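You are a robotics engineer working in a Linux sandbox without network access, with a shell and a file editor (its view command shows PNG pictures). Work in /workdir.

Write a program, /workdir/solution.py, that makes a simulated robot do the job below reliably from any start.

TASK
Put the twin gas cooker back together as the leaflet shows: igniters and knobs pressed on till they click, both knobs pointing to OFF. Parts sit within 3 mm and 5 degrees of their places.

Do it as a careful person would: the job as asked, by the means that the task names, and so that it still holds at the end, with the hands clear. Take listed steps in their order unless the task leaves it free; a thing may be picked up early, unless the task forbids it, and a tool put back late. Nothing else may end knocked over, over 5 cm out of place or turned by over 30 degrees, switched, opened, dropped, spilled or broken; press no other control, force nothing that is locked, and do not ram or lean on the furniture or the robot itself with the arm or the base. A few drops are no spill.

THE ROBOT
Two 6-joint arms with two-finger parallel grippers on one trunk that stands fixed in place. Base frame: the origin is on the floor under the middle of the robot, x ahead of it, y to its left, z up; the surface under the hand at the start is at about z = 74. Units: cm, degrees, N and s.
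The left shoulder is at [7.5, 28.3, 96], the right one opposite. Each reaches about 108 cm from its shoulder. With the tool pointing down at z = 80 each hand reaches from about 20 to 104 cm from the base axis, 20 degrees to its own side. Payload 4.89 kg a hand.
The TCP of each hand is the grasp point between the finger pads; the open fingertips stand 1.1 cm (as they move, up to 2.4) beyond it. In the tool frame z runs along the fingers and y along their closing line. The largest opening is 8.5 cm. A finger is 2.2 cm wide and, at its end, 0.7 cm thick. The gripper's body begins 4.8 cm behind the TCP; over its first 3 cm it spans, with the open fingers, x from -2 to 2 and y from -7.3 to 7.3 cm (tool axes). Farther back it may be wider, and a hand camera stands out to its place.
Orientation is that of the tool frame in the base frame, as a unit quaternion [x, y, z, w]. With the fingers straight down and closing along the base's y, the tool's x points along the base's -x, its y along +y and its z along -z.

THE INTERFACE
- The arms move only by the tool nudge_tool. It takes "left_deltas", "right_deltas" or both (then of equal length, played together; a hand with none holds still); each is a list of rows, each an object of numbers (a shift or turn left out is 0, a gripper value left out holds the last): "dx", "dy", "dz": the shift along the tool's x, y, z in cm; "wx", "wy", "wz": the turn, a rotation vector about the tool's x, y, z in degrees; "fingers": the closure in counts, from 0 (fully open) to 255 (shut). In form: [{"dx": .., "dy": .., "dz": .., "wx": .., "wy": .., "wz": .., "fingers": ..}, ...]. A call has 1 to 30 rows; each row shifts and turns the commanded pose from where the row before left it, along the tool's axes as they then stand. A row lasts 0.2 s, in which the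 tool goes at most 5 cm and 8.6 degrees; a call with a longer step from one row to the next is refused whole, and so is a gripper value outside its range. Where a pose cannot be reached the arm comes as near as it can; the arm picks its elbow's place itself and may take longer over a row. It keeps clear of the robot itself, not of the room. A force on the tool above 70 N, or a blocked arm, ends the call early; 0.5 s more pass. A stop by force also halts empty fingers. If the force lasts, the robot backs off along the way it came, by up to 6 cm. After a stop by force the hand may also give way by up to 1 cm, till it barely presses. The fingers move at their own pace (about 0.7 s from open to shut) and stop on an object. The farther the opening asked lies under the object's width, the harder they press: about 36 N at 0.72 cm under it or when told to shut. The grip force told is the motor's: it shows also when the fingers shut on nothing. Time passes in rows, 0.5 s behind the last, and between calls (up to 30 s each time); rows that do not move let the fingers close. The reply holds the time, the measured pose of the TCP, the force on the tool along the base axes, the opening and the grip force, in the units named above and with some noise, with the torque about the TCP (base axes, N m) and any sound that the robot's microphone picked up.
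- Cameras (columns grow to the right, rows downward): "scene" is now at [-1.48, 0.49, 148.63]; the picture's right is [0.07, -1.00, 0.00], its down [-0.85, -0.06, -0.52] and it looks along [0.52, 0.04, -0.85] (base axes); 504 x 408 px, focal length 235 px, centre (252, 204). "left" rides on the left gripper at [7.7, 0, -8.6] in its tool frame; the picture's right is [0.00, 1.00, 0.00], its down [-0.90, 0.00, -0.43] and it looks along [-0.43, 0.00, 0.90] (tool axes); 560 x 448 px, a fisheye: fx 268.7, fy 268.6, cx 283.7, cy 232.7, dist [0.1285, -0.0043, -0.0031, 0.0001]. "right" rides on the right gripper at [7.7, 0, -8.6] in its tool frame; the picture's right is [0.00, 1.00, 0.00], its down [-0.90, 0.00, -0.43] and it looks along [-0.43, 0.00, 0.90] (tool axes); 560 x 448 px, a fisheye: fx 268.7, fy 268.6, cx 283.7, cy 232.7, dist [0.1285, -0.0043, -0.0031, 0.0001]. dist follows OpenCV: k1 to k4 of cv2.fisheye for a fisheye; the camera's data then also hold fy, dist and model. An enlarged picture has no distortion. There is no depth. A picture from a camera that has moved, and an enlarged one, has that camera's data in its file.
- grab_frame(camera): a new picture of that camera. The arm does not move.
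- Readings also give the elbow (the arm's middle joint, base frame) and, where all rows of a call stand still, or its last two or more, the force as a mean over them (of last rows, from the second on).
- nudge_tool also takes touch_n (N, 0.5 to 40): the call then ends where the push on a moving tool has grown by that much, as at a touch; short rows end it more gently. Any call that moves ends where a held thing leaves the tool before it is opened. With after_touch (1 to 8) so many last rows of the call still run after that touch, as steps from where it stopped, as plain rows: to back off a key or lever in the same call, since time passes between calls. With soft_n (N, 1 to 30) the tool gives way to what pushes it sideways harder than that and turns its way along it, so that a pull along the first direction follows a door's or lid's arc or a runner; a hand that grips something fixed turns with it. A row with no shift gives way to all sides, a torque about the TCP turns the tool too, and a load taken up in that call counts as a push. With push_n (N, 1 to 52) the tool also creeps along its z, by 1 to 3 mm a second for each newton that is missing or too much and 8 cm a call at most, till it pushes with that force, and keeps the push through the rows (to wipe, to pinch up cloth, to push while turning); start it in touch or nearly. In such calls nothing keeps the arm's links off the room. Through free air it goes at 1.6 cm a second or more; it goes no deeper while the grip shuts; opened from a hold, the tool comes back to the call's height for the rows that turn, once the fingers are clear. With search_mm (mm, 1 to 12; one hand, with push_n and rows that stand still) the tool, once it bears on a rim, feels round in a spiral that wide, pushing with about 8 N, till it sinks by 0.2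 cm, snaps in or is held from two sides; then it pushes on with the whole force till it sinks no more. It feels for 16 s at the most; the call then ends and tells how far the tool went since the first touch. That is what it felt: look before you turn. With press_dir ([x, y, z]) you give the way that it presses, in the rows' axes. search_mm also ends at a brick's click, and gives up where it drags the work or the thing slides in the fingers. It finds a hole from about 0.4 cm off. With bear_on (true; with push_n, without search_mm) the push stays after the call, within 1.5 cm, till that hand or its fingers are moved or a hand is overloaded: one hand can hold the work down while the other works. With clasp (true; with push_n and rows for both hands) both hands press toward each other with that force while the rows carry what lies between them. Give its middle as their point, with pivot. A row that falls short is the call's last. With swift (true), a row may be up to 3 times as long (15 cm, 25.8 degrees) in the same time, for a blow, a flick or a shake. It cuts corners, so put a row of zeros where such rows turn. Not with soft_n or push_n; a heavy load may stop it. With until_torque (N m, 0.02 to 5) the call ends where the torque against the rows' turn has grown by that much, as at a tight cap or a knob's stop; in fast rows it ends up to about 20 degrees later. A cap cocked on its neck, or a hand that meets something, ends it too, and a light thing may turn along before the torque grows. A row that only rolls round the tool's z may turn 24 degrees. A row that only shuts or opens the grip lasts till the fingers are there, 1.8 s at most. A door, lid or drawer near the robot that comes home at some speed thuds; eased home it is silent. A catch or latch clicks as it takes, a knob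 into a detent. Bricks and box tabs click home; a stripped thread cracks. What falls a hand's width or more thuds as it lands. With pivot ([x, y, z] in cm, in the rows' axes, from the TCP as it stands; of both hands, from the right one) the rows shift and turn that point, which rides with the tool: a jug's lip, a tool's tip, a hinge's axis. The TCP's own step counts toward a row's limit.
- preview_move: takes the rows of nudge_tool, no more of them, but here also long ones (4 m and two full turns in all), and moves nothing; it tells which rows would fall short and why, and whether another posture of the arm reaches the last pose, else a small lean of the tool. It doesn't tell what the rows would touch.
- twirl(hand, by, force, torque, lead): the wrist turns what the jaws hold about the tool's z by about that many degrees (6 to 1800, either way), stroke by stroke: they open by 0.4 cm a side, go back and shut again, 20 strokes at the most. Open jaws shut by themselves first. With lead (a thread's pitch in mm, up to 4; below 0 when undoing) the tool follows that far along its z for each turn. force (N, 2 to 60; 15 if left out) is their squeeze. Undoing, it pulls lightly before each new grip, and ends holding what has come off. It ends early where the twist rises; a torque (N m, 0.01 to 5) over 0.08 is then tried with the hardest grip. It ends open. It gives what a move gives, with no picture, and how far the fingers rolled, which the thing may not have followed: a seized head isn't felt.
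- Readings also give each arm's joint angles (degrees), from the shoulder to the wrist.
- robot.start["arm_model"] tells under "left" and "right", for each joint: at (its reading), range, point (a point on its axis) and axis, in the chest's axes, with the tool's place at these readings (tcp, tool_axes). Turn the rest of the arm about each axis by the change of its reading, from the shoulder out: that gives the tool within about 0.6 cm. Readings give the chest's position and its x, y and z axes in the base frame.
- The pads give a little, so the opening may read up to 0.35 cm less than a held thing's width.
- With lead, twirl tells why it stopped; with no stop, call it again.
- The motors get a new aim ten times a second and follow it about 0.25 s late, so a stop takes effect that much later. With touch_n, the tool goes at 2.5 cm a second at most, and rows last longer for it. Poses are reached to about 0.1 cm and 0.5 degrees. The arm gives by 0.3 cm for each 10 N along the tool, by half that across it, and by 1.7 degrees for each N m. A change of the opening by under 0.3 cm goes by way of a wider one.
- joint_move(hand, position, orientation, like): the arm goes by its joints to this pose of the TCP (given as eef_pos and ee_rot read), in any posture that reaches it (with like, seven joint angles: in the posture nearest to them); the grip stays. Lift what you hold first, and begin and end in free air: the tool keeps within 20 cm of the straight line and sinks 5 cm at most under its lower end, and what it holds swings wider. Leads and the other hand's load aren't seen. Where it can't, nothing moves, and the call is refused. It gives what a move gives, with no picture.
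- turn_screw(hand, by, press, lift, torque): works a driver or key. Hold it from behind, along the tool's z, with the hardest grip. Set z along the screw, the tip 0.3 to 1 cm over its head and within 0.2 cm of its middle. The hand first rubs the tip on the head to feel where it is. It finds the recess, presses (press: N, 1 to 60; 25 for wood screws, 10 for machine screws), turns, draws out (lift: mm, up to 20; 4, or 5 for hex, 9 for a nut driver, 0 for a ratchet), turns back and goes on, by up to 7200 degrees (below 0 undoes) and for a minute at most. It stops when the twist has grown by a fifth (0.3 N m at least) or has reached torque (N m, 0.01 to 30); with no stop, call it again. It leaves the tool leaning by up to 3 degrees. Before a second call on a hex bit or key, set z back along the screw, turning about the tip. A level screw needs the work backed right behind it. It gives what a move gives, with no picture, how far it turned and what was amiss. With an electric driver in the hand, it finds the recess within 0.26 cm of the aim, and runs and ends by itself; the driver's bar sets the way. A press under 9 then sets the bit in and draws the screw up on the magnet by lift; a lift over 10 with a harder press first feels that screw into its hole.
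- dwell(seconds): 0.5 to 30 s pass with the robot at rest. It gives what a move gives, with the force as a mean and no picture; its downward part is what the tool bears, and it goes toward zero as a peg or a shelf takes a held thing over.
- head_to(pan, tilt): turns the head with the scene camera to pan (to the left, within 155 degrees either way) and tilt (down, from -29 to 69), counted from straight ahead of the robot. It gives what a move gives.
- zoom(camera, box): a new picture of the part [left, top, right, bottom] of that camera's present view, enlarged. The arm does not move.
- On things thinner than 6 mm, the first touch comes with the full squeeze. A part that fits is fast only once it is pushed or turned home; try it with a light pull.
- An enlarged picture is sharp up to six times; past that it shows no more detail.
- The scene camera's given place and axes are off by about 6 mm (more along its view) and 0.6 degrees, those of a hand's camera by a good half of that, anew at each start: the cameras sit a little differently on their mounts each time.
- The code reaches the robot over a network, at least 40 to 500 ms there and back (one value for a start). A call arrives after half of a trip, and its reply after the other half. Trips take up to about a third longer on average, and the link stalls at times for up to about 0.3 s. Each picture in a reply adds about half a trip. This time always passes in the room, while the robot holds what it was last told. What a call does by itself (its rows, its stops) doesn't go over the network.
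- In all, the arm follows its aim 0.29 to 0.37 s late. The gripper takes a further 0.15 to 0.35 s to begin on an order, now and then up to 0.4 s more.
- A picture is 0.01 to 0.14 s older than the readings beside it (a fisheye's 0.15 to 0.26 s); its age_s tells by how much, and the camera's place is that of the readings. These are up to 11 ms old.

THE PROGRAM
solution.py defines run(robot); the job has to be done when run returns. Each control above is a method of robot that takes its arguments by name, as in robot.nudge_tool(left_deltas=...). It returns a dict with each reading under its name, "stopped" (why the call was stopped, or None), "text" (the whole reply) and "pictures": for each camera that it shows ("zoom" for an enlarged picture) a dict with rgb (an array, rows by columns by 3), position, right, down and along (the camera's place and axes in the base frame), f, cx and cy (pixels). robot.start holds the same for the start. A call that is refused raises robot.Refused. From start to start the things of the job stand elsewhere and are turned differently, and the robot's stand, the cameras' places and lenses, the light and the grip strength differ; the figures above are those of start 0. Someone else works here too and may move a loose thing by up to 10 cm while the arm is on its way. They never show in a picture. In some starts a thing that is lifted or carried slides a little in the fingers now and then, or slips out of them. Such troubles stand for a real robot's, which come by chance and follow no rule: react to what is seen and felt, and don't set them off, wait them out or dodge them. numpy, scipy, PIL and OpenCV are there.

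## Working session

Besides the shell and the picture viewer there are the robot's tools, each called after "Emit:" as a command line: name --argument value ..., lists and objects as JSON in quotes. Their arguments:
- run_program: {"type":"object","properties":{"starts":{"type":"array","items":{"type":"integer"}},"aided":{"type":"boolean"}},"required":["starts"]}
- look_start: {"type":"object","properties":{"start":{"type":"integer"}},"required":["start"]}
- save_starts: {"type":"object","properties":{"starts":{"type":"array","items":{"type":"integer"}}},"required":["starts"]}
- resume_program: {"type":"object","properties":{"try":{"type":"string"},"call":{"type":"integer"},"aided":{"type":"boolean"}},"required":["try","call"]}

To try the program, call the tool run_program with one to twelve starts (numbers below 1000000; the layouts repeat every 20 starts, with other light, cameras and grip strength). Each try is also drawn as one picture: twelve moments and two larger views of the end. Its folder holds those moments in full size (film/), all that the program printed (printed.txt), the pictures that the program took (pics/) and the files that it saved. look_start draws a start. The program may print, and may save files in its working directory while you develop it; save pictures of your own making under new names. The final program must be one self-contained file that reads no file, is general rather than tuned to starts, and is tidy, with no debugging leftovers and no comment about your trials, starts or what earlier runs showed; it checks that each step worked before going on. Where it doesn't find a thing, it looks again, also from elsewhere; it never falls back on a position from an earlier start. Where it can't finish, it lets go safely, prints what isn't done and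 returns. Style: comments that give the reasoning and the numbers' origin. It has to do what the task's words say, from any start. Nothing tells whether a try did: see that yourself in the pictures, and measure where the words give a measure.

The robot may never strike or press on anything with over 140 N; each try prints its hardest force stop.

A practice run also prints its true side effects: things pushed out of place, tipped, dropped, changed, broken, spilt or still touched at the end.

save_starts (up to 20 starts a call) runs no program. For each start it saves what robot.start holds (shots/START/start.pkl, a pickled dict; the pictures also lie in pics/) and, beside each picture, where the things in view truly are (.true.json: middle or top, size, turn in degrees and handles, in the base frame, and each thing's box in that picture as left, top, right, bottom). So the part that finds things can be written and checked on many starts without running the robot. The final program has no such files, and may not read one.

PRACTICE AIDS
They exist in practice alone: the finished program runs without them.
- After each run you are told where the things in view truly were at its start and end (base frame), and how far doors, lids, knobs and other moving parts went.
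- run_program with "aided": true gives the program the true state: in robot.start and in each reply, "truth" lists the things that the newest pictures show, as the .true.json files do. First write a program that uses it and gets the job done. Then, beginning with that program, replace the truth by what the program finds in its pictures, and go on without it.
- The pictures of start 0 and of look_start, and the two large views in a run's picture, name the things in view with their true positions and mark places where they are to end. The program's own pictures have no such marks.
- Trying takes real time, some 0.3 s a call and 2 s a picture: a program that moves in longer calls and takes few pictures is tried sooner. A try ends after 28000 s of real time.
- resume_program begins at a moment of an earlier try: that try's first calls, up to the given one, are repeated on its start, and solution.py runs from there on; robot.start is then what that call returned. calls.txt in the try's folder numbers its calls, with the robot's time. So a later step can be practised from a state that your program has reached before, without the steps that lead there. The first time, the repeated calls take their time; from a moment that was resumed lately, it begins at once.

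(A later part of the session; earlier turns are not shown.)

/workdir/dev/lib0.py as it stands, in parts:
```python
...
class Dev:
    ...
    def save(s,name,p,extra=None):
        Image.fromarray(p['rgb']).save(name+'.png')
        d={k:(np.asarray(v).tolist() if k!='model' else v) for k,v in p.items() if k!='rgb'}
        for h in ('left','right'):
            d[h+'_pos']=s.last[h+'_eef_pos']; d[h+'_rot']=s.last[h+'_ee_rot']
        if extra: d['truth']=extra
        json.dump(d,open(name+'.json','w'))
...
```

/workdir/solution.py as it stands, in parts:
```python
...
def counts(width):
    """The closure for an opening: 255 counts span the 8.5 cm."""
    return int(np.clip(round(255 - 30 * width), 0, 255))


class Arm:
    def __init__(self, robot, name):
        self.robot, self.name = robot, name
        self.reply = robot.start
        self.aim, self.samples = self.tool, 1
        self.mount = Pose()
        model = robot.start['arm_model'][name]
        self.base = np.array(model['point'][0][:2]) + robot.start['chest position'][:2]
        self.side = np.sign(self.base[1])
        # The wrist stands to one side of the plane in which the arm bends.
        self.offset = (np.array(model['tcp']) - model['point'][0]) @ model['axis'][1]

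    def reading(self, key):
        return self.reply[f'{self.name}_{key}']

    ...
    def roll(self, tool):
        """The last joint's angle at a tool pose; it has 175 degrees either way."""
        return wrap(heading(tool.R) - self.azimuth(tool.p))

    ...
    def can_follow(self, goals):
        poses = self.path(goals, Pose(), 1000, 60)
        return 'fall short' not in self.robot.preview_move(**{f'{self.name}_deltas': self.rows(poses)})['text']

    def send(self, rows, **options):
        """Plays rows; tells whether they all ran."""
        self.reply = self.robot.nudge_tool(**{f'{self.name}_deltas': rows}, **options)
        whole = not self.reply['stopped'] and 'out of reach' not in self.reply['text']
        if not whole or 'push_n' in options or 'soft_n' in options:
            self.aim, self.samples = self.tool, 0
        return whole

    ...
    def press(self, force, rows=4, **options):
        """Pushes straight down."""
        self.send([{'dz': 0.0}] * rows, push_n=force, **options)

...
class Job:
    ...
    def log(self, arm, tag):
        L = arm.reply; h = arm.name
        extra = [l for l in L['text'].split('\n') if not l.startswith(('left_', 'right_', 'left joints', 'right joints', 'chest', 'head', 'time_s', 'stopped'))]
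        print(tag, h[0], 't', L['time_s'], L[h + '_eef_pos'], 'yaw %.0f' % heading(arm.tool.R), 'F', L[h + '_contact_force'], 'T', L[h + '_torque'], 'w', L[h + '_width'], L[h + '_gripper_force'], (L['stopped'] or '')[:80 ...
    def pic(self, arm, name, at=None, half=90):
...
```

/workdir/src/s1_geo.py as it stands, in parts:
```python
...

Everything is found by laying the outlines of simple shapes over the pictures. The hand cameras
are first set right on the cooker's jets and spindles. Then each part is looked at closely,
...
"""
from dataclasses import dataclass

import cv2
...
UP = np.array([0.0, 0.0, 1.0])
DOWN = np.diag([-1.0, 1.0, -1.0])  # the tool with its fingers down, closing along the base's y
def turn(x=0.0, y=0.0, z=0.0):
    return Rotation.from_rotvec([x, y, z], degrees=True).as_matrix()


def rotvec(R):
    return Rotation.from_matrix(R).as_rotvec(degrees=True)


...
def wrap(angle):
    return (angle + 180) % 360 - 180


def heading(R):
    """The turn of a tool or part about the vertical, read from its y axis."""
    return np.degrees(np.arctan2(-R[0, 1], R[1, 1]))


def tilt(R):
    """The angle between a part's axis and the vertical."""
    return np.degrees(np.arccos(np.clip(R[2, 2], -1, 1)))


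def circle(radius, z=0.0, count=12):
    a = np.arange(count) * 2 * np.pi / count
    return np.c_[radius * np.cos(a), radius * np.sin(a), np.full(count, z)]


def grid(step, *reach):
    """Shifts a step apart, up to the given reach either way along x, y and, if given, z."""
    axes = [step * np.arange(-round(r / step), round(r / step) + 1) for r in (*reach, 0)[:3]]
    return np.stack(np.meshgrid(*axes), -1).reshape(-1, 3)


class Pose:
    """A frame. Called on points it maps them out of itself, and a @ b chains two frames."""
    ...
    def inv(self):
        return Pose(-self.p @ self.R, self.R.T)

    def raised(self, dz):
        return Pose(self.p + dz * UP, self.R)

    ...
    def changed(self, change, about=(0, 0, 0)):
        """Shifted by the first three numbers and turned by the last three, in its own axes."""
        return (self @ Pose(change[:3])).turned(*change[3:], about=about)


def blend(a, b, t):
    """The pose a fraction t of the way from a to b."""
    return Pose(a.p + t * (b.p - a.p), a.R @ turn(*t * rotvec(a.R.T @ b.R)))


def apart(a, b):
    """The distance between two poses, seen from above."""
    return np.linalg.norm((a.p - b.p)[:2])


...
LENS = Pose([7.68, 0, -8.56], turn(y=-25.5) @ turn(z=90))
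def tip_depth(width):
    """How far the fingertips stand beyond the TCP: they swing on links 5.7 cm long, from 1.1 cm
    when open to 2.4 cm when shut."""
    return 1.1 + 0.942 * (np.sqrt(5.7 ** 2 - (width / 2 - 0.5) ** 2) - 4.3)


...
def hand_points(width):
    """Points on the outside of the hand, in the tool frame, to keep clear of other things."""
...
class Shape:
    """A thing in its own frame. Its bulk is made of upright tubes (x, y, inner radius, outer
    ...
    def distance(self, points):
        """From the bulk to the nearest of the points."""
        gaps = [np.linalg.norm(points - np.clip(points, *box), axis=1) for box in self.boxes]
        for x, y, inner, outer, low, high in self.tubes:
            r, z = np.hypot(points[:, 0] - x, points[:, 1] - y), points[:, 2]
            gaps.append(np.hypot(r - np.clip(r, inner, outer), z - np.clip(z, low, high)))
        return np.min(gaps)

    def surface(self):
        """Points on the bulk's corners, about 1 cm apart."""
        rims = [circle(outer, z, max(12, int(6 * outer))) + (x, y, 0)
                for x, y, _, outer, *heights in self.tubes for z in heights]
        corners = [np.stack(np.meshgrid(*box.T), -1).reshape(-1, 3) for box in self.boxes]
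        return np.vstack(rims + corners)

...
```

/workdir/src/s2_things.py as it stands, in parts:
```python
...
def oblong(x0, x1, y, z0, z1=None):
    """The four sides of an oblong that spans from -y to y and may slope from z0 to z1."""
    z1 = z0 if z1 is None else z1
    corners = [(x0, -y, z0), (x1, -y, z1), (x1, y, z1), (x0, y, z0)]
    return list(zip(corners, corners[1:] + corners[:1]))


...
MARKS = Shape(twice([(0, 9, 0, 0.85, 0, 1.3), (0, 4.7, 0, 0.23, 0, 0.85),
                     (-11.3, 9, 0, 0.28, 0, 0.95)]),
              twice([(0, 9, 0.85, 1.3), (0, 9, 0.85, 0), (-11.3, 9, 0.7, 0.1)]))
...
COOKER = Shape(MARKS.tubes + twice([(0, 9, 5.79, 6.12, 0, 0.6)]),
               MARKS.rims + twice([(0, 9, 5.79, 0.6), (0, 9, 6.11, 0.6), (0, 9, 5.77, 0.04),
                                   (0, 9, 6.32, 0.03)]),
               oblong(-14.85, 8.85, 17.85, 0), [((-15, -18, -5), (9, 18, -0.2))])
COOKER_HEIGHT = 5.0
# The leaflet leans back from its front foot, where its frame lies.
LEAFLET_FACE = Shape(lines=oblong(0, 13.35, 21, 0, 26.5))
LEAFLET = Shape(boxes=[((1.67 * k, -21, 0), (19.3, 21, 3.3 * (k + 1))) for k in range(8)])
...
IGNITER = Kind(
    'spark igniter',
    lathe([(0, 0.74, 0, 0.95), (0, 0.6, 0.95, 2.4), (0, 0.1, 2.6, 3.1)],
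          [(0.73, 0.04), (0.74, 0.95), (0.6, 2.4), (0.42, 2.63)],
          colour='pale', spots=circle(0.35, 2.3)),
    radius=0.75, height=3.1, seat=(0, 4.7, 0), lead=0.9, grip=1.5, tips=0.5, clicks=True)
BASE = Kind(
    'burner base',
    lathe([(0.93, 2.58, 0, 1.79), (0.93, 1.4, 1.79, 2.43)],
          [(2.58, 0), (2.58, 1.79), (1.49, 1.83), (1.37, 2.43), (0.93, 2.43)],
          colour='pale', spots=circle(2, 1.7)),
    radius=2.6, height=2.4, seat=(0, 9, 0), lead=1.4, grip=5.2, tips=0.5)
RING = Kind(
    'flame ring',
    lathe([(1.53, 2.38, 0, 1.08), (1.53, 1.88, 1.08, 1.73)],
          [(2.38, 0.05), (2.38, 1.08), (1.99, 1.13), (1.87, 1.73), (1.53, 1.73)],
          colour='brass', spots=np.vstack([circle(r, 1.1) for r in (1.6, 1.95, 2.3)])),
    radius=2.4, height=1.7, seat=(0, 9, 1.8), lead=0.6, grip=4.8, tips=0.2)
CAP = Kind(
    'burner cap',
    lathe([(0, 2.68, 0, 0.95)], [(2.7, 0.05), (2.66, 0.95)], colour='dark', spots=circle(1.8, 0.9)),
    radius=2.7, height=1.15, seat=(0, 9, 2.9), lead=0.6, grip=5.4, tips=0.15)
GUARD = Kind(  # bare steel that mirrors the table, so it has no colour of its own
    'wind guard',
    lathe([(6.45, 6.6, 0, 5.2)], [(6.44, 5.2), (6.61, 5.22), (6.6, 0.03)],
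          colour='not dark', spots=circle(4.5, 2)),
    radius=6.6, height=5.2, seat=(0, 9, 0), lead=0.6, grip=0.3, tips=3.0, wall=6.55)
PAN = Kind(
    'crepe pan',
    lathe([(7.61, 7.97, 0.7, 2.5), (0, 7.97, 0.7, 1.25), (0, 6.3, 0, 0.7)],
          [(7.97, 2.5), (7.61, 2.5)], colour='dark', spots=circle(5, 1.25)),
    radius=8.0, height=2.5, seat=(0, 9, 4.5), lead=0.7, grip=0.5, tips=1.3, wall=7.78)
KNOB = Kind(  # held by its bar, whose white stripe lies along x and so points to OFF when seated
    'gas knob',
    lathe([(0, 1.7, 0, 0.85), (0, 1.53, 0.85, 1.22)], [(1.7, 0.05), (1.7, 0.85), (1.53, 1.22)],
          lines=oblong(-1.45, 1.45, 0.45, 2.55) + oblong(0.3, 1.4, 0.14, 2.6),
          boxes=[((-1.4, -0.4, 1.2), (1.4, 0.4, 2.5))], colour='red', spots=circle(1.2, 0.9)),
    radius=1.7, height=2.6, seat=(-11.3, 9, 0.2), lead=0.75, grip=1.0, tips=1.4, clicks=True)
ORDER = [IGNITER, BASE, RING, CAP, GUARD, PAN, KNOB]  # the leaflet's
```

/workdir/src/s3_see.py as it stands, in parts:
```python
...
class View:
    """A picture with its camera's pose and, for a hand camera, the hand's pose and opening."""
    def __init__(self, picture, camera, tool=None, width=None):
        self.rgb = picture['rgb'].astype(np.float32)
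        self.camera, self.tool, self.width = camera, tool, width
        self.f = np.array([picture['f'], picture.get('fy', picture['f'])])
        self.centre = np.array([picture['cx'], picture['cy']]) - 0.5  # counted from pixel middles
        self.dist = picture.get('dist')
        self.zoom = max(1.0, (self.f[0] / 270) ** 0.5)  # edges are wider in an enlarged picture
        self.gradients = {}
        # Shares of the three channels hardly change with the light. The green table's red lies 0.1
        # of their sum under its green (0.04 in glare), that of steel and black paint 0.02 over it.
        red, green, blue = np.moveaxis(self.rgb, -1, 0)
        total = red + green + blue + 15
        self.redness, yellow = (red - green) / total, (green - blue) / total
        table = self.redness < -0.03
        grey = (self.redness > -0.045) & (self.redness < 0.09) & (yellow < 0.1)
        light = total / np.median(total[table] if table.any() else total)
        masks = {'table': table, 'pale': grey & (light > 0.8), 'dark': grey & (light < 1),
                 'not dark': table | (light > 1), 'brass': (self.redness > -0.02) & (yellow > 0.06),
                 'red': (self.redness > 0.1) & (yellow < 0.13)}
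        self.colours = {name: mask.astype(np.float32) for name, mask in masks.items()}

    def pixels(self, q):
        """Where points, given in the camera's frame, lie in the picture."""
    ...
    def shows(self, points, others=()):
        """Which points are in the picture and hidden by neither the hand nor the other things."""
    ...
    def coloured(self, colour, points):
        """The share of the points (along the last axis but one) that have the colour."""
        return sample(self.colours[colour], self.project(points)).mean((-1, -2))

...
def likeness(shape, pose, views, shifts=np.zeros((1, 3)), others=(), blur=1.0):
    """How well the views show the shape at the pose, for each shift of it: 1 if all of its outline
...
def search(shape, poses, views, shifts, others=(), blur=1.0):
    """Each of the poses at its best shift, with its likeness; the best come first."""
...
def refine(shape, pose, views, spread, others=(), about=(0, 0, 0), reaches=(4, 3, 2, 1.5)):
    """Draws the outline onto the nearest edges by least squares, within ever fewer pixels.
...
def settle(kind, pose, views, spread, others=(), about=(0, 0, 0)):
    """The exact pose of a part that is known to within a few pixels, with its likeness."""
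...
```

```bash
cd /workdir/src; cat > s4_arm.py <<'E'
# ---------------------------------------------------------------- the arms


class Setback(Exception):
    """A step went wrong in a way that looking again may mend."""


class Arm:
    """An arm with its hand and camera. `held` is the kind of part in the fingers, if any, and
    `grasp` is that part's pose in the tool frame."""

    def __init__(self, robot, name):
        self.robot, self.name, self.reply = robot, name, robot.start
        self.aim, self.landings = self.tool, 1  # the commanded pose, and how well it is known
        self.held, self.grasp = None, Pose()
        self.clicked = False
        self.strength = 0.0  # the grip force
        self.mount = np.zeros(6)  # how far the camera sits off its given place
        self.fisheye = View(robot.start['pictures'][name], Pose())
        model = robot.start['arm_model'][name]
        self.base = np.array(model['point'][0][:2]) + robot.start['chest position'][:2]
        self.side = np.sign(self.base[1])
        # The wrist stands this far to one side of the plane in which the arm bends.
        self.offset = (np.array(model['tcp']) - model['point'][0]) @ model['axis'][1]

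    def reading(self, key):
        return self.reply[f'{self.name}_{key}']

    @property
    def tool(self):
        return Pose(self.reading('eef_pos'), Rotation.from_quat(self.reading('ee_rot')).as_matrix())

    @property
    def width(self):
        return self.reading('width')

    @property
    def load(self):
        """The pose of what is held, or the tool's own if the hand is empty."""
        return self.tool @ self.grasp

    def call(self, control, **arguments):
        """Uses a control and listens: a catch snaps as it takes, and pops if it comes undone."""
        self.reply = control(**arguments)
        for sound in re.findall(r'\b(snap|pop)\b', self.reply['text']):
            self.clicked = sound == 'snap'
        dev_call(self, control, arguments)  #DEV
        return self.reply

    def look(self, at=None):
        """A picture from the hand; given a point, one enlarged three times round it."""
        camera = (self.tool @ LENS).changed(self.mount)
        if at is None:
            picture = self.call(self.robot.grab_frame, camera=self.name)['pictures'][self.name]
        else:
            size = np.array(self.fisheye.rgb.shape[1::-1])
            x, y = map(int, np.clip(self.fisheye.pixels(camera.inv()(at)), 90, size - 90))
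            picture = self.call(self.robot.zoom, camera=self.name,
                                box=[x - 90, y - 90, x + 90, y + 90])['pictures']['zoom']
        dev_picture(self, picture)  #DEV
        return View(picture, (self.tool @ LENS).changed(self.mount), self.tool, self.width)

    def look_at(self, kind, pose):
        """The wide parts fill the plain picture; the small ones are enlarged."""
        return self.look(None if kind.wall else pose([0, 0, kind.height / 2]))

    def azimuth(self, p):
        d = p[:2] - self.base
        aside = np.arcsin(np.clip(self.offset / np.linalg.norm(d), -1, 1))
        return np.degrees(np.arctan2(d[1], d[0]) - aside)

    def roll(self, tool):
        """The last joint's angle at a tool pose; it has 175 degrees either way."""
        return wrap(heading(tool.R) - self.azimuth(tool.p))

    def stretch(self, tool):
        """How far the wrist, 14.2 cm behind the TCP, is from the arm's base."""
        return np.linalg.norm(tool([0, 0, -14.2])[:2] - self.base)

    def reaches(self, tool):
        """A quick test: the folded and the stretched arm's reach, less a margin."""
        return 28.5 < self.stretch(tool) < 89 and abs(self.roll(tool)) < 168

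    def can_follow(self, tools):
        """The robot's own test, which also knows its body and the other arm."""
        rows = self.rows(self.path(tools, Pose(), 1000, 60))
        return 'fall short' not in self.robot.preview_move(**{f'{self.name}_deltas': rows})['text']

    def rows(self, poses):
        steps = [a.inv() @ b for a, b in zip([self.aim] + poses, poses)]
        return [dict(zip(('dx', 'dy', 'dz', 'wx', 'wy', 'wz'), map(float, [*s.p, *rotvec(s.R)])))
                for s in steps]

    def path(self, goals, grasp, pace, twist=8.4):
        """Tool poses, at most `pace` cm and `twist` degrees apart, that take the frame `grasp`
        through the goals on straight lines."""
        poses, a = [], self.aim
        for goal in goals:
            b = goal @ grasp.inv()
            # The wrist has to turn the way that keeps it off its stop, which may be the longer one.
            spin = self.roll(b) + self.azimuth(b.p) - self.roll(a) - self.azimuth(a.p)
            start, end = a @ grasp, Pose(goal.p, turn(z=-spin) @ goal.R)
            angle = abs(spin) + np.linalg.norm(rotvec(start.R.T @ end.R))
            length = np.linalg.norm(end.p - start.p) + np.radians(angle) * np.linalg.norm(grasp.p)
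            # Easing in and out makes the middle rows 1.4 times as long as the mean.
            count = int(np.ceil(1.4 * max(length / pace, angle / twist, 0.01)))
            for t in np.arange(1, count + 1) / count:
                t -= 0.06 * np.sin(2 * np.pi * t)
                frame = blend(start, end, t)
                poses.append(Pose(frame.p, turn(z=spin * t) @ frame.R) @ grasp.inv())
            a = b
        return poses

    def send(self, rows, **options):
        """Plays rows; tells whether they all ran."""
        reply = self.call(self.robot.nudge_tool, **{f'{self.name}_deltas': rows}, **options)
        whole = not reply['stopped'] and 'out of reach' not in reply['text']
        if not whole or 'push_n' in options or 'soft_n' in options:
            self.aim, self.landings = self.tool, 0
        if self.held and self.width < 0.4 * self.held.grip:
            name, self.held, self.grasp = self.held.name, None, Pose()
            raise Setback(f'the {name} slipped out of the fingers')
        return whole

    def move(self, *goals, pace=4.8, opening=None, **options):
        """Takes the load through the goals; tells whether it got there."""
        poses = self.path(goals, self.grasp, pace)
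        poses += poses[-1:] * 2  # at rest for a moment, since a picture is up to 0.26 s old
        for first in range(0, len(poses), 30):
            some = poses[first:first + 30]
            rows = self.rows(some)
            if opening is not None and first == 0:
                rows[0]['fingers'] = closure(opening)
            if not self.send(rows, **options):
                return False
            self.aim = some[-1]
        # Rows add to the commanded pose, which no reading shows. Each move lands about 0.5 mm
        # from it, at random, so a running mean of the landings knows it better than the last one.
        self.landings = min(self.landings + 1, 4)
        self.aim = blend(self.aim, self.tool, 1 / self.landings)
        return True

    def set_fingers(self, opening):
        self.send([{'fingers': closure(opening)}])

    def press(self, force, rows=4, **options):
        """Pushes straight down."""
        self.send([{'dz': 0.0}] * rows, push_n=force, press_dir=[-float(c) for c in self.tool.R[2]],
                  **options)

    def let_go(self, opening):
        self.held, self.grasp = None, Pose()
        self.set_fingers(opening)


def closure(width):
    """The closure for an opening: 255 counts span the 8.5 cm."""
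    return int(np.clip(round(255 - 30 * width), 0, 255))


E
cat > s5_world.py <<'E'
# ---------------------------------------------------------------- what stands on the table

SURE = 0.45  # a thing's likeness is 0.6 to 0.95 in its true place; clutter seldom reaches this


@dataclass(eq=False)
class Part:
    kind: Kind
    pose: Pose


class World:
    """Where the cooker, the leaflet and the loose parts are, and which seats are filled. A seat
    is a kind and a side: 1 for the left burner and -1 for the right."""

    def __init__(self, cooker, leaflet):
        self.cooker, self.leaflet = cooker, leaflet
        self.loose, self.seated = [], []
        self.refuted = []  # what looked like a part from afar, but not from near
        self.views = []  # of the last survey

    @property
    def table(self):
        return self.cooker.p[2] - COOKER_HEIGHT

    def seat(self, kind, side):
        return self.cooker @ Pose(np.multiply(kind.seat, (1, side, 1)))

    def empty_seats(self):
        return [(kind, side) for kind in ORDER for side in (-1, 1)
                if (kind, side) not in self.seated]

    def in_seat(self, pose, kind, side):
        """Within the task's 3 mm and 5 degrees. One picture tells the height less well."""
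        off = self.seat(kind, side).inv() @ pose
        return (np.hypot(*off.p[:2]) < 0.3 and abs(off.p[2]) < 0.4 and tilt(off.R) < 4
                and (kind is not KNOB or abs(heading(off.R)) < 5))

    def fixtures(self, but=None):
        """The leaflet, the cooker and the seated parts, each as a shape and a pose."""
        return [(LEAFLET, self.leaflet), (COOKER, self.cooker)] + [
            (seat[0].shape, self.seat(*seat)) for seat in self.seated if seat != but]

    def things(self, but=None):
        return self.fixtures() + [(p.kind.shape, p.pose) for p in self.loose if p is not but]

    def clearance(self, points, but=None):
        return min(shape.distance(pose.inv()(points)) for shape, pose in self.things(but))

    def follow_cooker(self, views, others=()):
        """The cooker stands loose, so it is sought again wherever it seems to have left."""
        tubes = [(kind.seat[0], side * kind.seat[1], *tube[2:4], *np.add(tube[4:], kind.seat[2]))
                 for kind, side in self.seated for tube in kind.shape.tubes]
        body = Shape(COOKER.tubes + tubes, COOKER.rims, COOKER.lines, COOKER.boxes)
        before = likeness(body, self.cooker, views, others=others)[0]
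        angles, shifts, blur = ((-1, 0, 1), grid(0.12, 0.6, 0.6), 1) if before > 0.6 else (
            range(-16, 17, 2), grid(0.4, 12, 12), 2)
        turned = [self.cooker.turned(z=angle) for angle in angles]
        pose = search(body, turned, views, shifts, others, blur)[0][1]
        pose, _ = refine(body, pose, views, (0.5, 0.5, 0, 0, 0, 1.5), others)
        after = likeness(body, pose, views, others=others)[0]
        shift = np.linalg.norm(pose(circle(11)) - self.cooker(circle(11)), axis=1).max()
        dev(f'cooker {before:.2f} -> {after:.2f} shift {shift:.2f}')  #DEV
        if shift > 0.2 and after > max(before + 0.04, SURE):  # else the first measure is better
            self.cooker = pose
            dev(f'COOKER MOVED {shift:.2f}', True)  #DEV

    def locate(self, kind, pose, views, reach, others):
        """A part that is within reach of the pose, seen from near: its likeness and its pose."""
        pose = search(kind.shape, [pose], views, grid(0.1, reach, reach), others, 1.5)[0][1]
        standing = tilt(pose.R) < 1 and abs(pose.p[2] - self.table) < 0.05
        spread = (0.3, 0.3, 0, 0, 0) if standing else (0.3, 0.3, 0.15, 3, 3)
        return settle(kind, pose, views, spread, others)

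    def check_seats(self, views):
        """Takes back each seat whose part, lying open to view, isn't right in it any more."""
        for kind, side in self.seated[::-1]:
            above = ORDER[ORDER.index(kind) + 1:-1] if kind is not IGNITER else [GUARD]
            if any((other, side) in self.seated for other in above):
                continue
            score, pose = self.locate(kind, self.seat(kind, side), views, 0.3,
                                      self.fixtures(but=(kind, side)))
            dev(f'seat {kind.name} {side} {score:.2f} {(self.seat(kind, side).inv() @ pose).p.round(2)} {tilt(pose.R):.1f}')  #DEV
            if score < 0.3 or not self.in_seat(pose, kind, side):
                dev(f'UNSEATED {kind.name} {side} {score:.2f} {(self.seat(kind, side).inv() @ pose).p.round(2)} {tilt(pose.R):.1f}', True)  #DEV
                self.seated.remove((kind, side))

    def green(self, points, views):
        """The largest share of the points that one of the views shows as bare table."""
        shown = [(view, view.shows(points, self.fixtures()[:2])) for view in views]
        return max((view.coloured('table', points[seen]) * seen.mean()
                    for view, seen in shown if seen.any()), default=0)

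    def find_parts(self, views):
        """Searches the table, square by square, for the parts that aren't seated."""
        self.loose, self.views = [], views
        squares = [Pose(p + (self.cooker.p[0] - 5, self.cooker.p[1], self.table))
                   for p in grid(5, 40, 75)]
        squares = [pose for pose in squares if self.green(pose(circle(4)), views) > 0.1]
        # Those with a colour of their own come first, as the plainer ones also fit over them.
        for kind in (KNOB, RING, PAN, CAP, BASE, GUARD, IGNITER):
            wanted = [seat for seat in self.empty_seats() if seat[0] is kind]
            if not wanted:
                continue
            others = self.fixtures()[:2]
            rough = [search(kind.shape, [pose], nearest(views, pose), grid(0.35, 2.5, 2.5), others,
                            1.2)[0] for pose in squares]
            rough = [pose for _, pose in sorted(rough, key=lambda item: -item[0])
                     if self.has_room(Part(kind, pose))][:10]
            found = [settle(kind, pose, nearest(views, pose), (0.5, 0.5, 0, 0, 0), others)
                     for pose in rough]
            for score, pose in sorted(found, key=lambda item: -item[0]):
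                part = Part(kind, pose)
                if (wanted and score > SURE and self.has_room(part)
                        and self.green(pose(circle(kind.radius + 1.2)), views) > 0.3):
                    self.loose.append(part)
                    wanted.pop()
                    dev(f'found {kind.name} {score:.2f} {pose.p.round(1)}')  #DEV

    def has_room(self, part):
        """Two things can't be in one place, and a refuted sighting isn't believed again."""
        return (all(apart(part.pose, p.pose) > 0.8 * (part.kind.radius + p.kind.radius)
                    for p in self.loose)
                and all(p.kind is not part.kind or apart(part.pose, p.pose) > 1
                        for p in self.refuted))

    def free_spots(self, part):
        """Places of bare table to which the part can go in a straight line, the nearest first."""
        body = part.kind.shape.surface() + 0.3 * UP
        for shift in sorted(grid(3, 24, 24), key=np.linalg.norm)[1:]:
            spot = Pose((*part.pose.p[:2], self.table) + shift)
            way = np.vstack([blend(part.pose, spot, t)(body) for t in np.linspace(0.1, 1, 12)])
            rim = spot(circle(part.kind.radius + 2, count=24))
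            if (self.clearance(way, part) > 0.5 and self.clearance(rim, part) > 1
                    and self.green(rim, self.views) > 0.6):
                yield spot


def nearest(views, pose):
    return sorted(views, key=lambda view: apart(view.camera, pose))[:2]


E
cat > s6_job.py <<'E'
# ---------------------------------------------------------------- the job

TABLE = 74.0  # as told; the hand cameras then measure it
ATTEMPTS = 7  # for each seat


@dataclass
class Plan:
    """An arm, the part's pose in its tool frame, and the part's frame at both ends of the way."""
    arm: Arm
    grasp: Pose
    source: Pose
    target: Pose
    lean: float


def leaned(pose, grasp, angle, on_table=False):
    """A pan lifted on its pinched side, while the far side rests on the guard's rim or the table."""
    side = np.sign(grasp.inv().p[1])
    new = pose.turned(x=side * angle, about=np.array([0, -6.5 * side, 0.7]))
    lowest = new([(0, -6.3 * side, 0), (0, -8 * side, 0.7)])[:, 2].min()
    return new.raised(pose.p[2] - lowest) if on_table and angle else new


def hover(kind):
    """The lift that brings the fingertips 3.5 cm over the part, where the camera sees all of it."""
    return kind.height - kind.tips + 3.5


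class Job:
    def __init__(self, robot):
        self.robot = robot
        self.arms = [Arm(robot, 'left'), Arm(robot, 'right')]
        self.world = None

    # ---- looking

    def find_cooker(self):
        """Finds the cooker to about 2 cm with the head camera, and the leaflet behind it."""
        picture = self.robot.start['pictures']['scene']
        for pan, nod in ((0, 45), (25, 50), (-25, 50), (0, 60)):
            axes = np.array([picture[axis] for axis in ('right', 'down', 'along')]).T
            views = [View(picture, Pose(picture['position'], axes))]
            poses = [Pose((60, 0, TABLE + COOKER_HEIGHT), turn(z=a)) for a in range(-24, 25, 3)]
            score, cooker = search(COOKER, poses, views, grid(0.8, 28, 36), blur=1.2)[0]
            if score > 0.55:
                behind = cooker @ Pose((20, 0, -COOKER_HEIGHT))
                poses = [behind.turned(z=a) for a in range(-12, 13, 3)]
                score, leaflet = search(LEAFLET_FACE, poses, views, grid(0.8, 10, 20),
                                        [(COOKER, cooker)], 1.2)[0]
                if score < SURE:  # unseen, it is taken to stand as near as it can
                    leaflet = cooker @ Pose((11, 0, -COOKER_HEIGHT))
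                self.world = World(cooker, leaflet)
                return
            self.robot.head_to(pan=pan, tilt=nod)
            picture = self.robot.grab_frame(camera='scene')['pictures']['scene']
        raise Setback('the cooker is nowhere to be seen')

    def aimed(self, distance, yaw=0, roll=0, y=0):
        """The tool pose whose camera looks at the cooker, between its burners and its spindles."""
        cooker = self.world.cooker
        R = cooker.R @ turn(z=yaw) @ turn(x=roll) @ DOWN
        return Pose(cooker([-6, y, 0]) - R @ LENS([0, 0, distance]), R)

    def lookout(self, arm, x, y, z):
        """A tool pose in the cooker's frame, on the arm's own side, for looking over the table."""
        return Pose(self.world.cooker([x, y * arm.side, z]), turn(y=10) @ DOWN)

    def views_from(self, arm, poses):
        """Pictures from those of the poses that the arm can take."""
        self.park(self.other(arm))
        views = []
        for pose in poses:
            if (arm.reaches(pose) and self.world.clearance(pose(hand_points(8.5))) > 3
                    and arm.can_follow([pose])):
                self.travel(arm, pose, opening=8.5)
                views.append(arm.look())
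        return views

    def calibrate(self):
        """Measures the cooker, and how each hand camera sits on its mount, from the same pictures.
        Turning the hand tells the two apart, and rolling it to the sides gives the height."""
        world, cookers = self.world, []
        spread = (0.5, 0.5, 0.3, 0, 0, 1.5, 0.25, 0.25, 0.45, 0.3, 0.3, 0.3)  # the mounts' as told
        for arm in self.arms:
            poses = [self.aimed(22, yaw, roll) for yaw in (-70, 70) for roll in (-25, 25)]
            poses = [self.aimed(30), *poses[:2], self.aimed(19), *poses[2:],
                     self.lookout(arm, -1, 36, 31)]
            views = self.views_from(arm, poses)
            turned = [world.cooker.turned(z=a) for a in range(-3, 4)]
            cooker = search(COOKER, turned, views[:1], grid(0.25, 10, 10), blur=1.5)[0][1]
            # The plain marks can be drawn in from afar; the rings' close rims would be mixed up.
            for shape, reaches in ((MARKS, (12, 10, 8, 6, 4, 3, 2, 2)), (COOKER, (2, 1.5, 1.5))):
                cooker, change = refine(shape, cooker, views, spread, reaches=reaches)
                arm.mount += change
                for view in views:
                    view.camera = (view.tool @ LENS).changed(arm.mount)
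            dev(f'cal {arm.name} n={len(views)} {likeness(COOKER, cooker, views)[0]:.2f} mount {arm.mount.round(2)} {dev_cooker(arm, cooker)}', True)  #DEV
            if len(views) < 3 or likeness(COOKER, cooker, views)[0] < 0.6:
                raise Setback(f'the {arm.name} camera could not be set right on the cooker')
            cookers.append(cooker)
        cooker = blend(*cookers, 0.5)
        world.leaflet = cooker @ world.cooker.inv() @ world.leaflet  # the head's error is common
        world.cooker = cooker

    def survey(self):
        """Looks over the cooker and the table, and from more places while parts are missing."""
        world, views = self.world, []
        rounds = [[(-1, 36, 31)], [(-22, 22, 22), (-22, 48, 24)], [(8, 44, 22), (-26, 0, 22)]]
        for places in rounds:
            for arm in self.arms:
                poses = [self.lookout(arm, *place) for place in places]
                if places is rounds[0]:
                    poses.append(self.aimed(27, y=9 * arm.side))
                views += self.views_from(arm, poses)
            if places is rounds[0]:
                world.follow_cooker(views)
                world.check_seats(nearest(views, world.cooker))
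            world.find_parts(views)
            dev_found(self)  #DEV
            if len(world.loose) == len(world.empty_seats()):
                return

    def study_grasp(self, arm):
        """Sees how the part really sits in the fingers; tells whether it could be made out."""
        kind, pose, others = arm.held, arm.load, self.world.fixtures()
        views = [arm.look_at(kind, pose)]
        pinch = arm.grasp.inv()([0, 0, tip_depth(kind.grip) - 0.6])
        if kind.wall:  # it may sag from the pads and swing between them
            side = np.sign(pinch[1])
            poses = [pose.turned(side * sag, swing, about=pinch)
                     for sag in range(-6, 7, 2) for swing in range(-9, 10, 3)]
            shifts, spread = grid(0.15, 0, 0, 0.45), (0.3, 0.05, 0.15, 2, 2, 0)
        else:  # the pads centre it along their closing line, and it slides mostly down
            poses, shifts = [pose], grid(0.08, 0, 0.24, 0.8)
            spread = (0.06, 0.06, 0.15, 0.3, 1.5, 2 if kind is KNOB else 0)
        pose = search(kind.shape, poses, views, shifts @ arm.tool.R.T, others)[0][1]
        pose, _ = refine(kind.shape, pose, views, spread, others, pinch)
        score = likeness(kind.shape, pose, views, others=others)[0]
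        dev(f'grasp {kind.name} {score:.2f} change {(arm.load.inv() @ pose).p.round(2)} {rotvec(arm.load.R.T @ pose.R).round(1)} {dev_part(arm, kind, pose)}')  #DEV
        if score > SURE:
            arm.grasp = arm.tool.inv() @ pose
        return score > SURE

    # ---- moving

    def other(self, arm):
        return self.arms[arm is self.arms[0]]

    def travel(self, arm, goal, **options):
        """Up, across and down, no higher than need be: what slips then falls the least."""
        world, start = self.world, arm.aim @ arm.grasp
        body = arm.grasp.inv()(hand_points(max(arm.width, options.get('opening', 0))))
        if arm.held:
            body = np.vstack([body, arm.held.shape.surface()])
        stops = [start, goal]
        ends = world.cooker.inv()([start.p, goal.p])
        if ends[:, 0].max() > 3 and apart(start, goal) > 8:  # pass in front of the leaflet
            stops[1:1] = [Pose(world.cooker([min(x, 1), y, z]), pose.R)
                          for (x, y, z), pose in zip(ends, stops)]
        for z in world.table + np.arange(2, 45, 0.5):
            route = [pose.raised(max(z - pose.p[2], 0)) for pose in stops]
            swept = [blend(a, b, t)(body) for a, b in zip(route, route[1:])
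                     for t in np.linspace(0, 1, 2 + int(np.abs(a(body) - b(body)).max()))]
            if world.clearance(np.vstack(swept)) > (2.5 if arm.held is PAN else 1.2):
                break
        pace = 2.5 if arm.held is PAN else 3.5 if arm.held else 4.8
        if not arm.move(*route, goal, pace=pace, **options):
            raise Setback(f'the {arm.name} arm was held up on its way')

    def park(self, arm):
        """High beside the arm's own shoulder, out of the other's way and view."""
        goal = Pose([*arm.base + (39, 10 * arm.side), self.world.table + 32], DOWN)
        if np.linalg.norm(arm.aim.p - goal.p) > 3:
            self.travel(arm, goal)

    def plan(self, part, target, carry=True):
        """The arm and grasp with the most room and the easiest reach at both ends, or None."""
        kind, plans = part.kind, []
        sides = (1, -1) if kind.wall else (0,)
        for arm, side, flip in product(self.arms, sides, (0, 180) if kind is KNOB else (0,)):
            grasp = Pose((0, side * kind.wall, kind.tips + tip_depth(kind.grip)),
                         turn(z=flip) @ DOWN).inv()
            # Level, the pan's 3.9 N on a 7.8 cm lever would prise the fingers open. They hold
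            # about 0.8 N cm for each newton of grip, so it is leaned till the lever is that short.
            lean = np.degrees(np.arccos(min(0.8 * arm.strength / (3.9 * kind.wall), 1))
                              ) if kind is PAN and carry else 0
            ends = [self.stances(arm, part, pose, grasp, lean, opening)
                    for pose, opening in ((part.pose, 1.6), (target, 0.9))]
            plans += [(a + b, Plan(arm, grasp, source, goal, lean))
                      for (a, source), (b, goal) in product(*ends)]
        for _, plan in sorted(plans, key=lambda item: -item[0])[:30]:
            ends = [leaned(pose, plan.grasp, angle) @ plan.grasp.inv()
                    for pose in (plan.source, plan.target) for angle in (0, plan.lean)]
            self.park(self.other(plan.arm))
            if plan.arm.can_follow([ends[0].raised(8), ends[0], ends[1], ends[1].raised(12),
                                    ends[3].raised(5), ends[3], ends[2]]):
                return plan
        return None

    def stances(self, arm, part, pose, grasp, lean, opening):
        """The four best turns of a round part's frame about its axis, each with its merit."""
        hand, found = hand_points(part.kind.grip + opening), []
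        for yaw in [0] if part.kind is KNOB else range(-180, 180, 15):
            frame = pose.turned(z=yaw)
            tools = [leaned(frame, grasp, angle) @ grasp.inv() for angle in {0, lean}]
            if all(map(arm.reaches, tools)):
                room = self.world.clearance(np.vstack([tool(hand) for tool in tools]), part)
                strain = max(abs(arm.roll(tool)) / 300 + abs(arm.stretch(tool) - 55) / 100
                             for tool in tools)
                if room > 0.05:
                    found.append((min(room, 1.5) - strain, frame))
        return sorted(found, key=lambda item: -item[0])[:4]

    # ---- handling

    def approach(self, part, plan):
        """Looks at the part from just above; tells whether it is where the plan has it."""
        arm, kind, world = plan.arm, part.kind, self.world
        self.travel(arm, plan.source.raised(hover(kind)) @ plan.grasp.inv(), opening=kind.grip + 1.6)
        score, pose = world.locate(kind, plan.source, [arm.look_at(kind, plan.source)], 1.2,
                                   world.things(but=part))
        dev(f'close {kind.name} {score:.2f} moved {apart(pose, plan.source):.2f} {dev_part(arm, kind, pose)}')  #DEV
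        if score < SURE:
            world.refuted.append(part)
            raise Setback(f'the {kind.name} is not where it was seen')
        near = apart(pose, plan.source) < 1 and np.linalg.norm(rotvec(pose.R.T @ plan.source.R)) < 12
        part.pose = plan.source = pose
        return near

    def grip(self, part, plan):
        arm, kind = plan.arm, part.kind
        tool = plan.source @ plan.grasp.inv()
        arm.move(tool.raised(hover(kind) - 3))
        arm.move(tool, pace=0.5, touch_n=5)
        if np.linalg.norm(arm.tool.p - tool.p) > 0.4:
            raise Setback(f'the fingers met something on their way down to the {kind.name}')
        arm.set_fingers(0)
        if abs(arm.width - kind.grip) > min(0.4, 0.6 * kind.grip):  # the pads give up to 0.35 cm
            raise Setback(f'the fingers missed the {kind.name}')
        arm.held, arm.grasp, arm.clicked = kind, arm.tool.inv() @ plan.source, False
        if kind.wall and not self.study_grasp(arm):  # any piece of its wall feels the same
            raise Setback(f'the {kind.name} is not in the fingers as it should be')
        self.world.loose.remove(part)

    def lift(self, plan):
        arm = plan.arm
        if arm.held is PAN:  # as the pads take its weight, it sags by 5.5 degrees
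            pinch = arm.grasp.inv()([0, 0, tip_depth(PAN.grip) - 0.6])
            arm.grasp = arm.grasp.turned(x=5.5 * np.sign(pinch[1]), about=pinch)
        arc = [leaned(plan.source, arm.grasp, angle, on_table=True)
               for angle in np.linspace(0, plan.lean, 1 + int(np.ceil(plan.lean / 6)))]
        if not arm.move(*arc, arc[-1].raised(2), pace=1.5):
            raise Setback(f'the {arm.held.name} could not be lifted')
        if plan.lean:
            self.study_grasp(arm)

    def lower(self, plan, target, on_table):
        """Brings the load down, levelling it on the way if it leans, till it touches."""
        arm = plan.arm
        if plan.lean:
            arc = [leaned(target, arm.grasp, angle, on_table)
                   for angle in np.linspace(plan.lean, 0, 1 + int(np.ceil(plan.lean / 6)))]
            arm.move(arc[0].raised(1.5))
            arm.move(arc[0].raised(0.3), *arc[:-1], pace=1.0, touch_n=10)
        else:
            arm.move(target.raised(arm.held.lead + 0.4))
        arm.move(target.raised(-0.4), pace=0.3, touch_n=3)

    def push_home(self, arm, seat):
        """Presses the load into its seat; tells whether it went in, and clicked if it has to."""
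        def gap():
            return arm.load.p[2] - seat.p[2]

        dev(f'touch gap {gap():.2f}')  #DEV
        arm.press(12 if arm.held.clicks else 5, soft_n=2)
        if gap() > 0.25 and not arm.clicked:  # it stands on the rim of what should guide it
            dev(f'SEARCH {arm.held.name} gap {gap():.2f}', True)  #DEV
            arm.press(10, search_mm=4)
        dev(f'pressed gap {gap():.2f} clicked {arm.clicked}')  #DEV
        if not arm.held.clicks:
            return gap() < 0.25
        for force in (20, 28):  # the catch holds it off by a millimetre till it is pushed enough
            if not arm.clicked and gap() < 0.4:
                arm.press(force, rows=8, soft_n=2)
                dev(f'harder {arm.held.name} {force} gap {gap():.2f} clicked {arm.clicked}', True)  #DEV
        return arm.clicked

    def release(self, arm):
        """Opens just enough to clear the neighbours, rises, and sees where the part stands."""
        kind, pose = arm.held, arm.load
        arm.send([{'dz': 0.0}] * 3, soft_n=1)  # a strained hand would flick the part as it opens
        arm.let_go(kind.grip + 0.9)
        arm.move(arm.tool.raised(hover(kind)))
        score, pose = self.world.locate(kind, pose, [arm.look_at(kind, pose)], 0.5,
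                                        self.world.things())
        dev(f'released {kind.name} {score:.2f} {dev_part(arm, kind, pose)}')  #DEV
        if score < 0.3:
            raise Setback(f'the {kind.name} is not where it was let go')
        return pose

    def put_back(self, plan):
        arm, kind = plan.arm, plan.arm.held
        self.travel(arm, leaned(plan.source, arm.grasp, plan.lean, True).raised(kind.lead + 2))
        self.lower(plan, plan.source, on_table=True)
        self.world.loose.append(Part(kind, self.release(arm)))

    def slide_nearer(self, part, seat):
        """Moves a part that can't be taken where it stands to a place where it can."""
        world, origin = self.world, part.pose
        for spot in islice(world.free_spots(part), 40):
            part.pose = spot
            onward = self.plan(part, seat)
            part.pose = origin
            plan = onward and self.plan(part, spot, carry=False)
            if plan:
                if self.approach(part, plan):
                    self.grip(part, plan)
                    plan.arm.move(plan.source.raised(0.4), plan.target.raised(0.4), pace=1.5)
                    self.lower(plan, plan.target, on_table=True)
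                    world.loose.append(Part(part.kind, self.release(plan.arm)))
                return
        raise Setback(f'no hand can take the {part.kind.name}')

    def install(self, kind, side):
        """One attempt at filling a seat."""
        world = self.world
        parts = [part for part in world.loose if part.kind is kind]
        if not parts:
            world.refuted.clear()
            raise Setback(f'no {kind.name} is to be seen')
        part = max(parts, key=lambda part: side * part.pose.p[1])
        plan = self.plan(part, world.seat(kind, side))
        if not plan:
            dev(f'SLIDE {kind.name}', True)  #DEV
            return self.slide_nearer(part, world.seat(kind, side))
        dev(f'== {kind.name} {side} {plan.arm.name} yaws {heading(plan.source.R):.0f} {heading(plan.target.R):.0f} lean {plan.lean:.0f}')  #DEV
        if not self.approach(part, plan):
            return
        arm, spin = plan.arm, world.seat(kind, side).inv() @ plan.target
        self.grip(part, plan)
        self.lift(plan)
        for _ in range(3):
            over = leaned(world.seat(kind, side) @ spin, arm.grasp, plan.lean).raised(kind.lead + 3)
            self.travel(arm, over)
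            self.study_grasp(arm)
            world.follow_cooker([arm.look()], [(kind.shape, arm.load)])
            seat = world.seat(kind, side) @ spin
            if apart(leaned(seat, arm.grasp, plan.lean), over) > 1:
                continue
            self.lower(plan, seat, on_table=False)
            if self.push_home(arm, seat):
                break
            dev(f'RETRY {kind.name} {dev_part(arm, kind, arm.load)}', True)  #DEV
            plan.source, origin = arm.load, plan.source
            self.lift(plan)
            plan.source = origin
        else:
            self.put_back(plan)
            raise Setback(f'the {kind.name} would not go in')
        pose = self.release(arm)
        dev(f'end {(world.seat(kind, side).inv() @ pose).p.round(2)} {tilt(pose.R):.1f} {heading(world.cooker.R.T @ pose.R):.1f} clicked {arm.clicked}')  #DEV
        if world.in_seat(pose, kind, side) and (arm.clicked or not kind.clicks):
            world.seated.append((kind, side))
        else:
            dev(f'NOT SEATED {kind.name} {(world.seat(kind, side).inv() @ pose).p.round(2)} {tilt(pose.R):.1f} clicked {arm.clicked} {dev_part(arm, kind, pose)}', True)  #DEV
            world.loose.append(Part(kind, pose))

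    def back_off(self):
        """Leaves whatever is held on what lies under it, and lifts both hands out of the work."""
        for arm in self.arms:
            if arm.held:
                kind = arm.held
                arm.move(arm.load.raised(self.world.table - arm.load.p[2] - 0.5), pace=0.5, touch_n=3)
                arm.let_go(kind.grip + 1.6)
            elif arm.reading('gripper_force') > 5:
                arm.set_fingers(arm.width + 1)
            rise = self.world.table + 20 - arm.tool.p[2]
            if rise > 0:
                arm.move(arm.tool.raised(rise), pace=2.5)

    def assemble(self):
        for arm in self.arms:
            arm.set_fingers(0)
            arm.strength = arm.reading('gripper_force')
        dev(f'grip {[arm.strength for arm in self.arms]}', True)  #DEV
        self.find_cooker()
        self.calibrate()
        world, attempts, fresh = self.world, Counter(), False
        while True:
            try:
                if not fresh or not world.empty_seats():  # the finished cooker is looked over too
                    self.survey()
                    fresh = True
                if not world.empty_seats():
                    return
                seat = world.empty_seats()[0]
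                attempts[seat] += 1
                if attempts[seat] > ATTEMPTS:
                    return
                self.install(*seat)
            except Setback as setback:
                print(f'Looking again: {setback}.')
                dev(f'SETBACK {setback}')  #DEV
                attempts[None] += 1
                if attempts[None] > 4 * ATTEMPTS:
                    raise
                self.back_off()
                fresh = False


def run(robot):
    job = Job(robot)
    try:
        job.assemble()
    except (Setback, robot.Refused) as reason:
        print(f'Stopping: {reason}.')
    if job.world is None:
        print('Not done: nothing has been put on the cooker.')
        return
    with suppress(Setback, robot.Refused):
        job.back_off()
        for arm in job.arms:
            job.park(arm)
    left = [f"the {'left' if side > 0 else 'right'} {kind.name}"
            for kind, side in job.world.empty_seats()]
    print(f"Not done: {', '.join(left)}." if left else 'The cooker is together.')
E
cat > ../dev/devlog.py <<'E'

# ---- DEV
import json, inspect, time
from PIL import Image
np.set_printoptions(precision=2, suppress=True, linewidth=200)
_log = open('log.txt', 'w'); _n = [0]; _calls = [0]
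def dev(text, loud=False):
    print(text, file=_log, flush=True)
    if loud: print(text)
def dev_call(arm, control, arguments):
    L = arm.reply; h = arm.name
    if 'camera' in arguments: return
    extra = [l[:150] for l in L['text'].split('\n') if not l.startswith(('left_', 'right_', 'left joints', 'right joints', 'chest', 'head', 'time_s', 'stopped', 'stops so far'))]
    who = [f.function for f in inspect.stack(0)[2:6] if f.function not in ('send', 'call')]
    opts = {k: v for k, v in arguments.items() if 'deltas' not in k and k != 'press_dir'}
    print('   ', '/'.join(who[:2][::-1]), h[0], 't', L['time_s'], L[h + '_eef_pos'], 'y%.0f t%.1f' % (heading(arm.tool.R), 180 - tilt(arm.tool.R)), 'F', L[h + '_contact_force'], 'T', L[h + '_torque'], 'w', L[h + '_width'], opts or '', (L['stopped'] or '')[:70], extra or '', file=_log, flush=True)
    if L['stopped'] and 'touch_n' not in arguments: print('stop', who[:2], L['stopped'][:90])
def dev_picture(arm, p):
    who = [f.function for f in inspect.stack(0)[2:5] if f.function != 'look_at'][0]
    _n[0] += 1; name = '%03d_%s_%s' % (_n[0], who, arm.held.name.split()[1] if arm.held else '')
    Image.fromarray(p['rgb']).save(name + '.png')
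    d = {k: (np.asarray(v).tolist() if k != 'model' else v) for k, v in p.items() if k != 'rgb'}
    d.update({arm.name + '_pos': arm.reading('eef_pos'), arm.name + '_rot': arm.reading('ee_rot'), 'hand': arm.name, 'width': arm.width, 'truth': arm.reply.get('truth'), 'mount': arm.mount.tolist(), 'load': [arm.load.p.tolist(), arm.load.R.tolist()]})
    json.dump(d, open(name + '.json', 'w')); print('    pic', name, file=_log)
    for t in arm.reply.get('truth') or []:
        if t['name'] == 'cooker body': _ck[0] = t
    _truth.append(arm.reply.get('truth') or [])
_ck = [None]; _truth = []
def dev_cooker(arm, c):
    b = _ck[0]
    if not b: return ''
    R = turn(z=b['yaw'] + 90); return 'err %s %.1f' % ((c.p - np.array([*b['centre'][:2], 79]) - R @ (2, 0, 0)).round(2), heading(c.R) - heading(R))
def dev_part(arm, kind, pose):
    ts = [t for t in arm.reply.get('truth') or [] if t['name'] == kind.name]
    if not ts: return ''
    c = pose([0, 0, kind.height / 2]); t = min(ts, key=lambda t: np.linalg.norm(t['centre'] - c))
    return 'err %s tilt %.1f/%d%s z %s' % ((c - t['centre']).round(2), tilt(pose.R), t['tilt'], ' yaw %.0f' % wrap(heading(pose.R) - t['yaw'] - 90) if kind is KNOB else '', t['foot_top_z'])
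def dev_found(job):
    w = job.world; T = [t for ts in _truth[-4:] for t in ts]
    if len(w.loose) != len(w.empty_seats()): dev('MISSING %d of %d' % (len(w.empty_seats()) - len(w.loose), len(w.empty_seats())), True)
    for p in w.loose:
        e = min([np.linalg.norm(p.pose.p[:2] - t['centre'][:2]) for t in T if t['name'] == p.kind.name], default=0)
        if e > .7: dev('FALSE %s %s %.1f' % (p.kind.name, p.pose.p.round(1), e), True)
E
cat > ../build.sh <<'E'
#!/bin/bash
# build.sh [dev]
cd /workdir
if [ "$1" = dev ]; then cat src/s?_*.py dev/devlog.py > solution.py; else cat src/s?_*.py | grep -v '#DEV' > solution.py; fi
python3 -m pyflakes solution.py 2>/dev/null; python3 -c "import ast;ast.parse(open('solution.py').read())"; wc -l solution.py
E
chmod +x ../build.sh
python3 - <<'E'
import re
p='/workdir/src/s1_geo.py'; s=open(p).read()
s=s.replace("from dataclasses import dataclass\n","import re\nfrom collections import Counter\nfrom contextlib import suppress\nfrom dataclasses import dataclass\nfrom itertools import islice, product\n")
open(p,'w').write(s)
p='/workdir/src/s2_things.py'; s=open(p).read()
s=s.replace("""          colour='pale', spots=circle(0.35, 2.3)),""","""          colour='grey', spots=circle(0.35, 2.3)),""")
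s=s.replace("oblong(0, 13.35, 21, 0, 26.5)","oblong(0, 15, 21, 0, 26.5)")
open(p,'w').write(s)
p='/workdir/src/s3_see.py'; s=open(p).read()
s=s.replace("""        masks = {'table': table, 'pale': grey & (light > 0.8), 'dark': grey & (light < 1),
                 'not dark': table | (light > 1), 'brass': (self.redness > -0.02) & (yellow > 0.06),
""","""        masks = {'table': table, 'not dark': table | (light > 1),
                 'grey': grey, 'pale': grey & (light > 0.8), 'dark': grey & (light < 1),
                 'brass': (self.redness > -0.02) & (yellow > 0.06),
""")
open(p,'w').write(s)
E
tail -c 200 s3_see.py | cat -A | tail -4; tail -c 100 s1_geo.py | cat -A | tail -3; cp ../solution.py ../dev/old_solution.py; ../build.sh dev
```

```text
    pose, _ = refine(kind.shape, pose, views, spread, others, about)$
    return likeness(kind.shape, pose, views, others=others)[0], pose$
$
$
        return points[seen], along[seen]$
$
$
1254 solution.py
```

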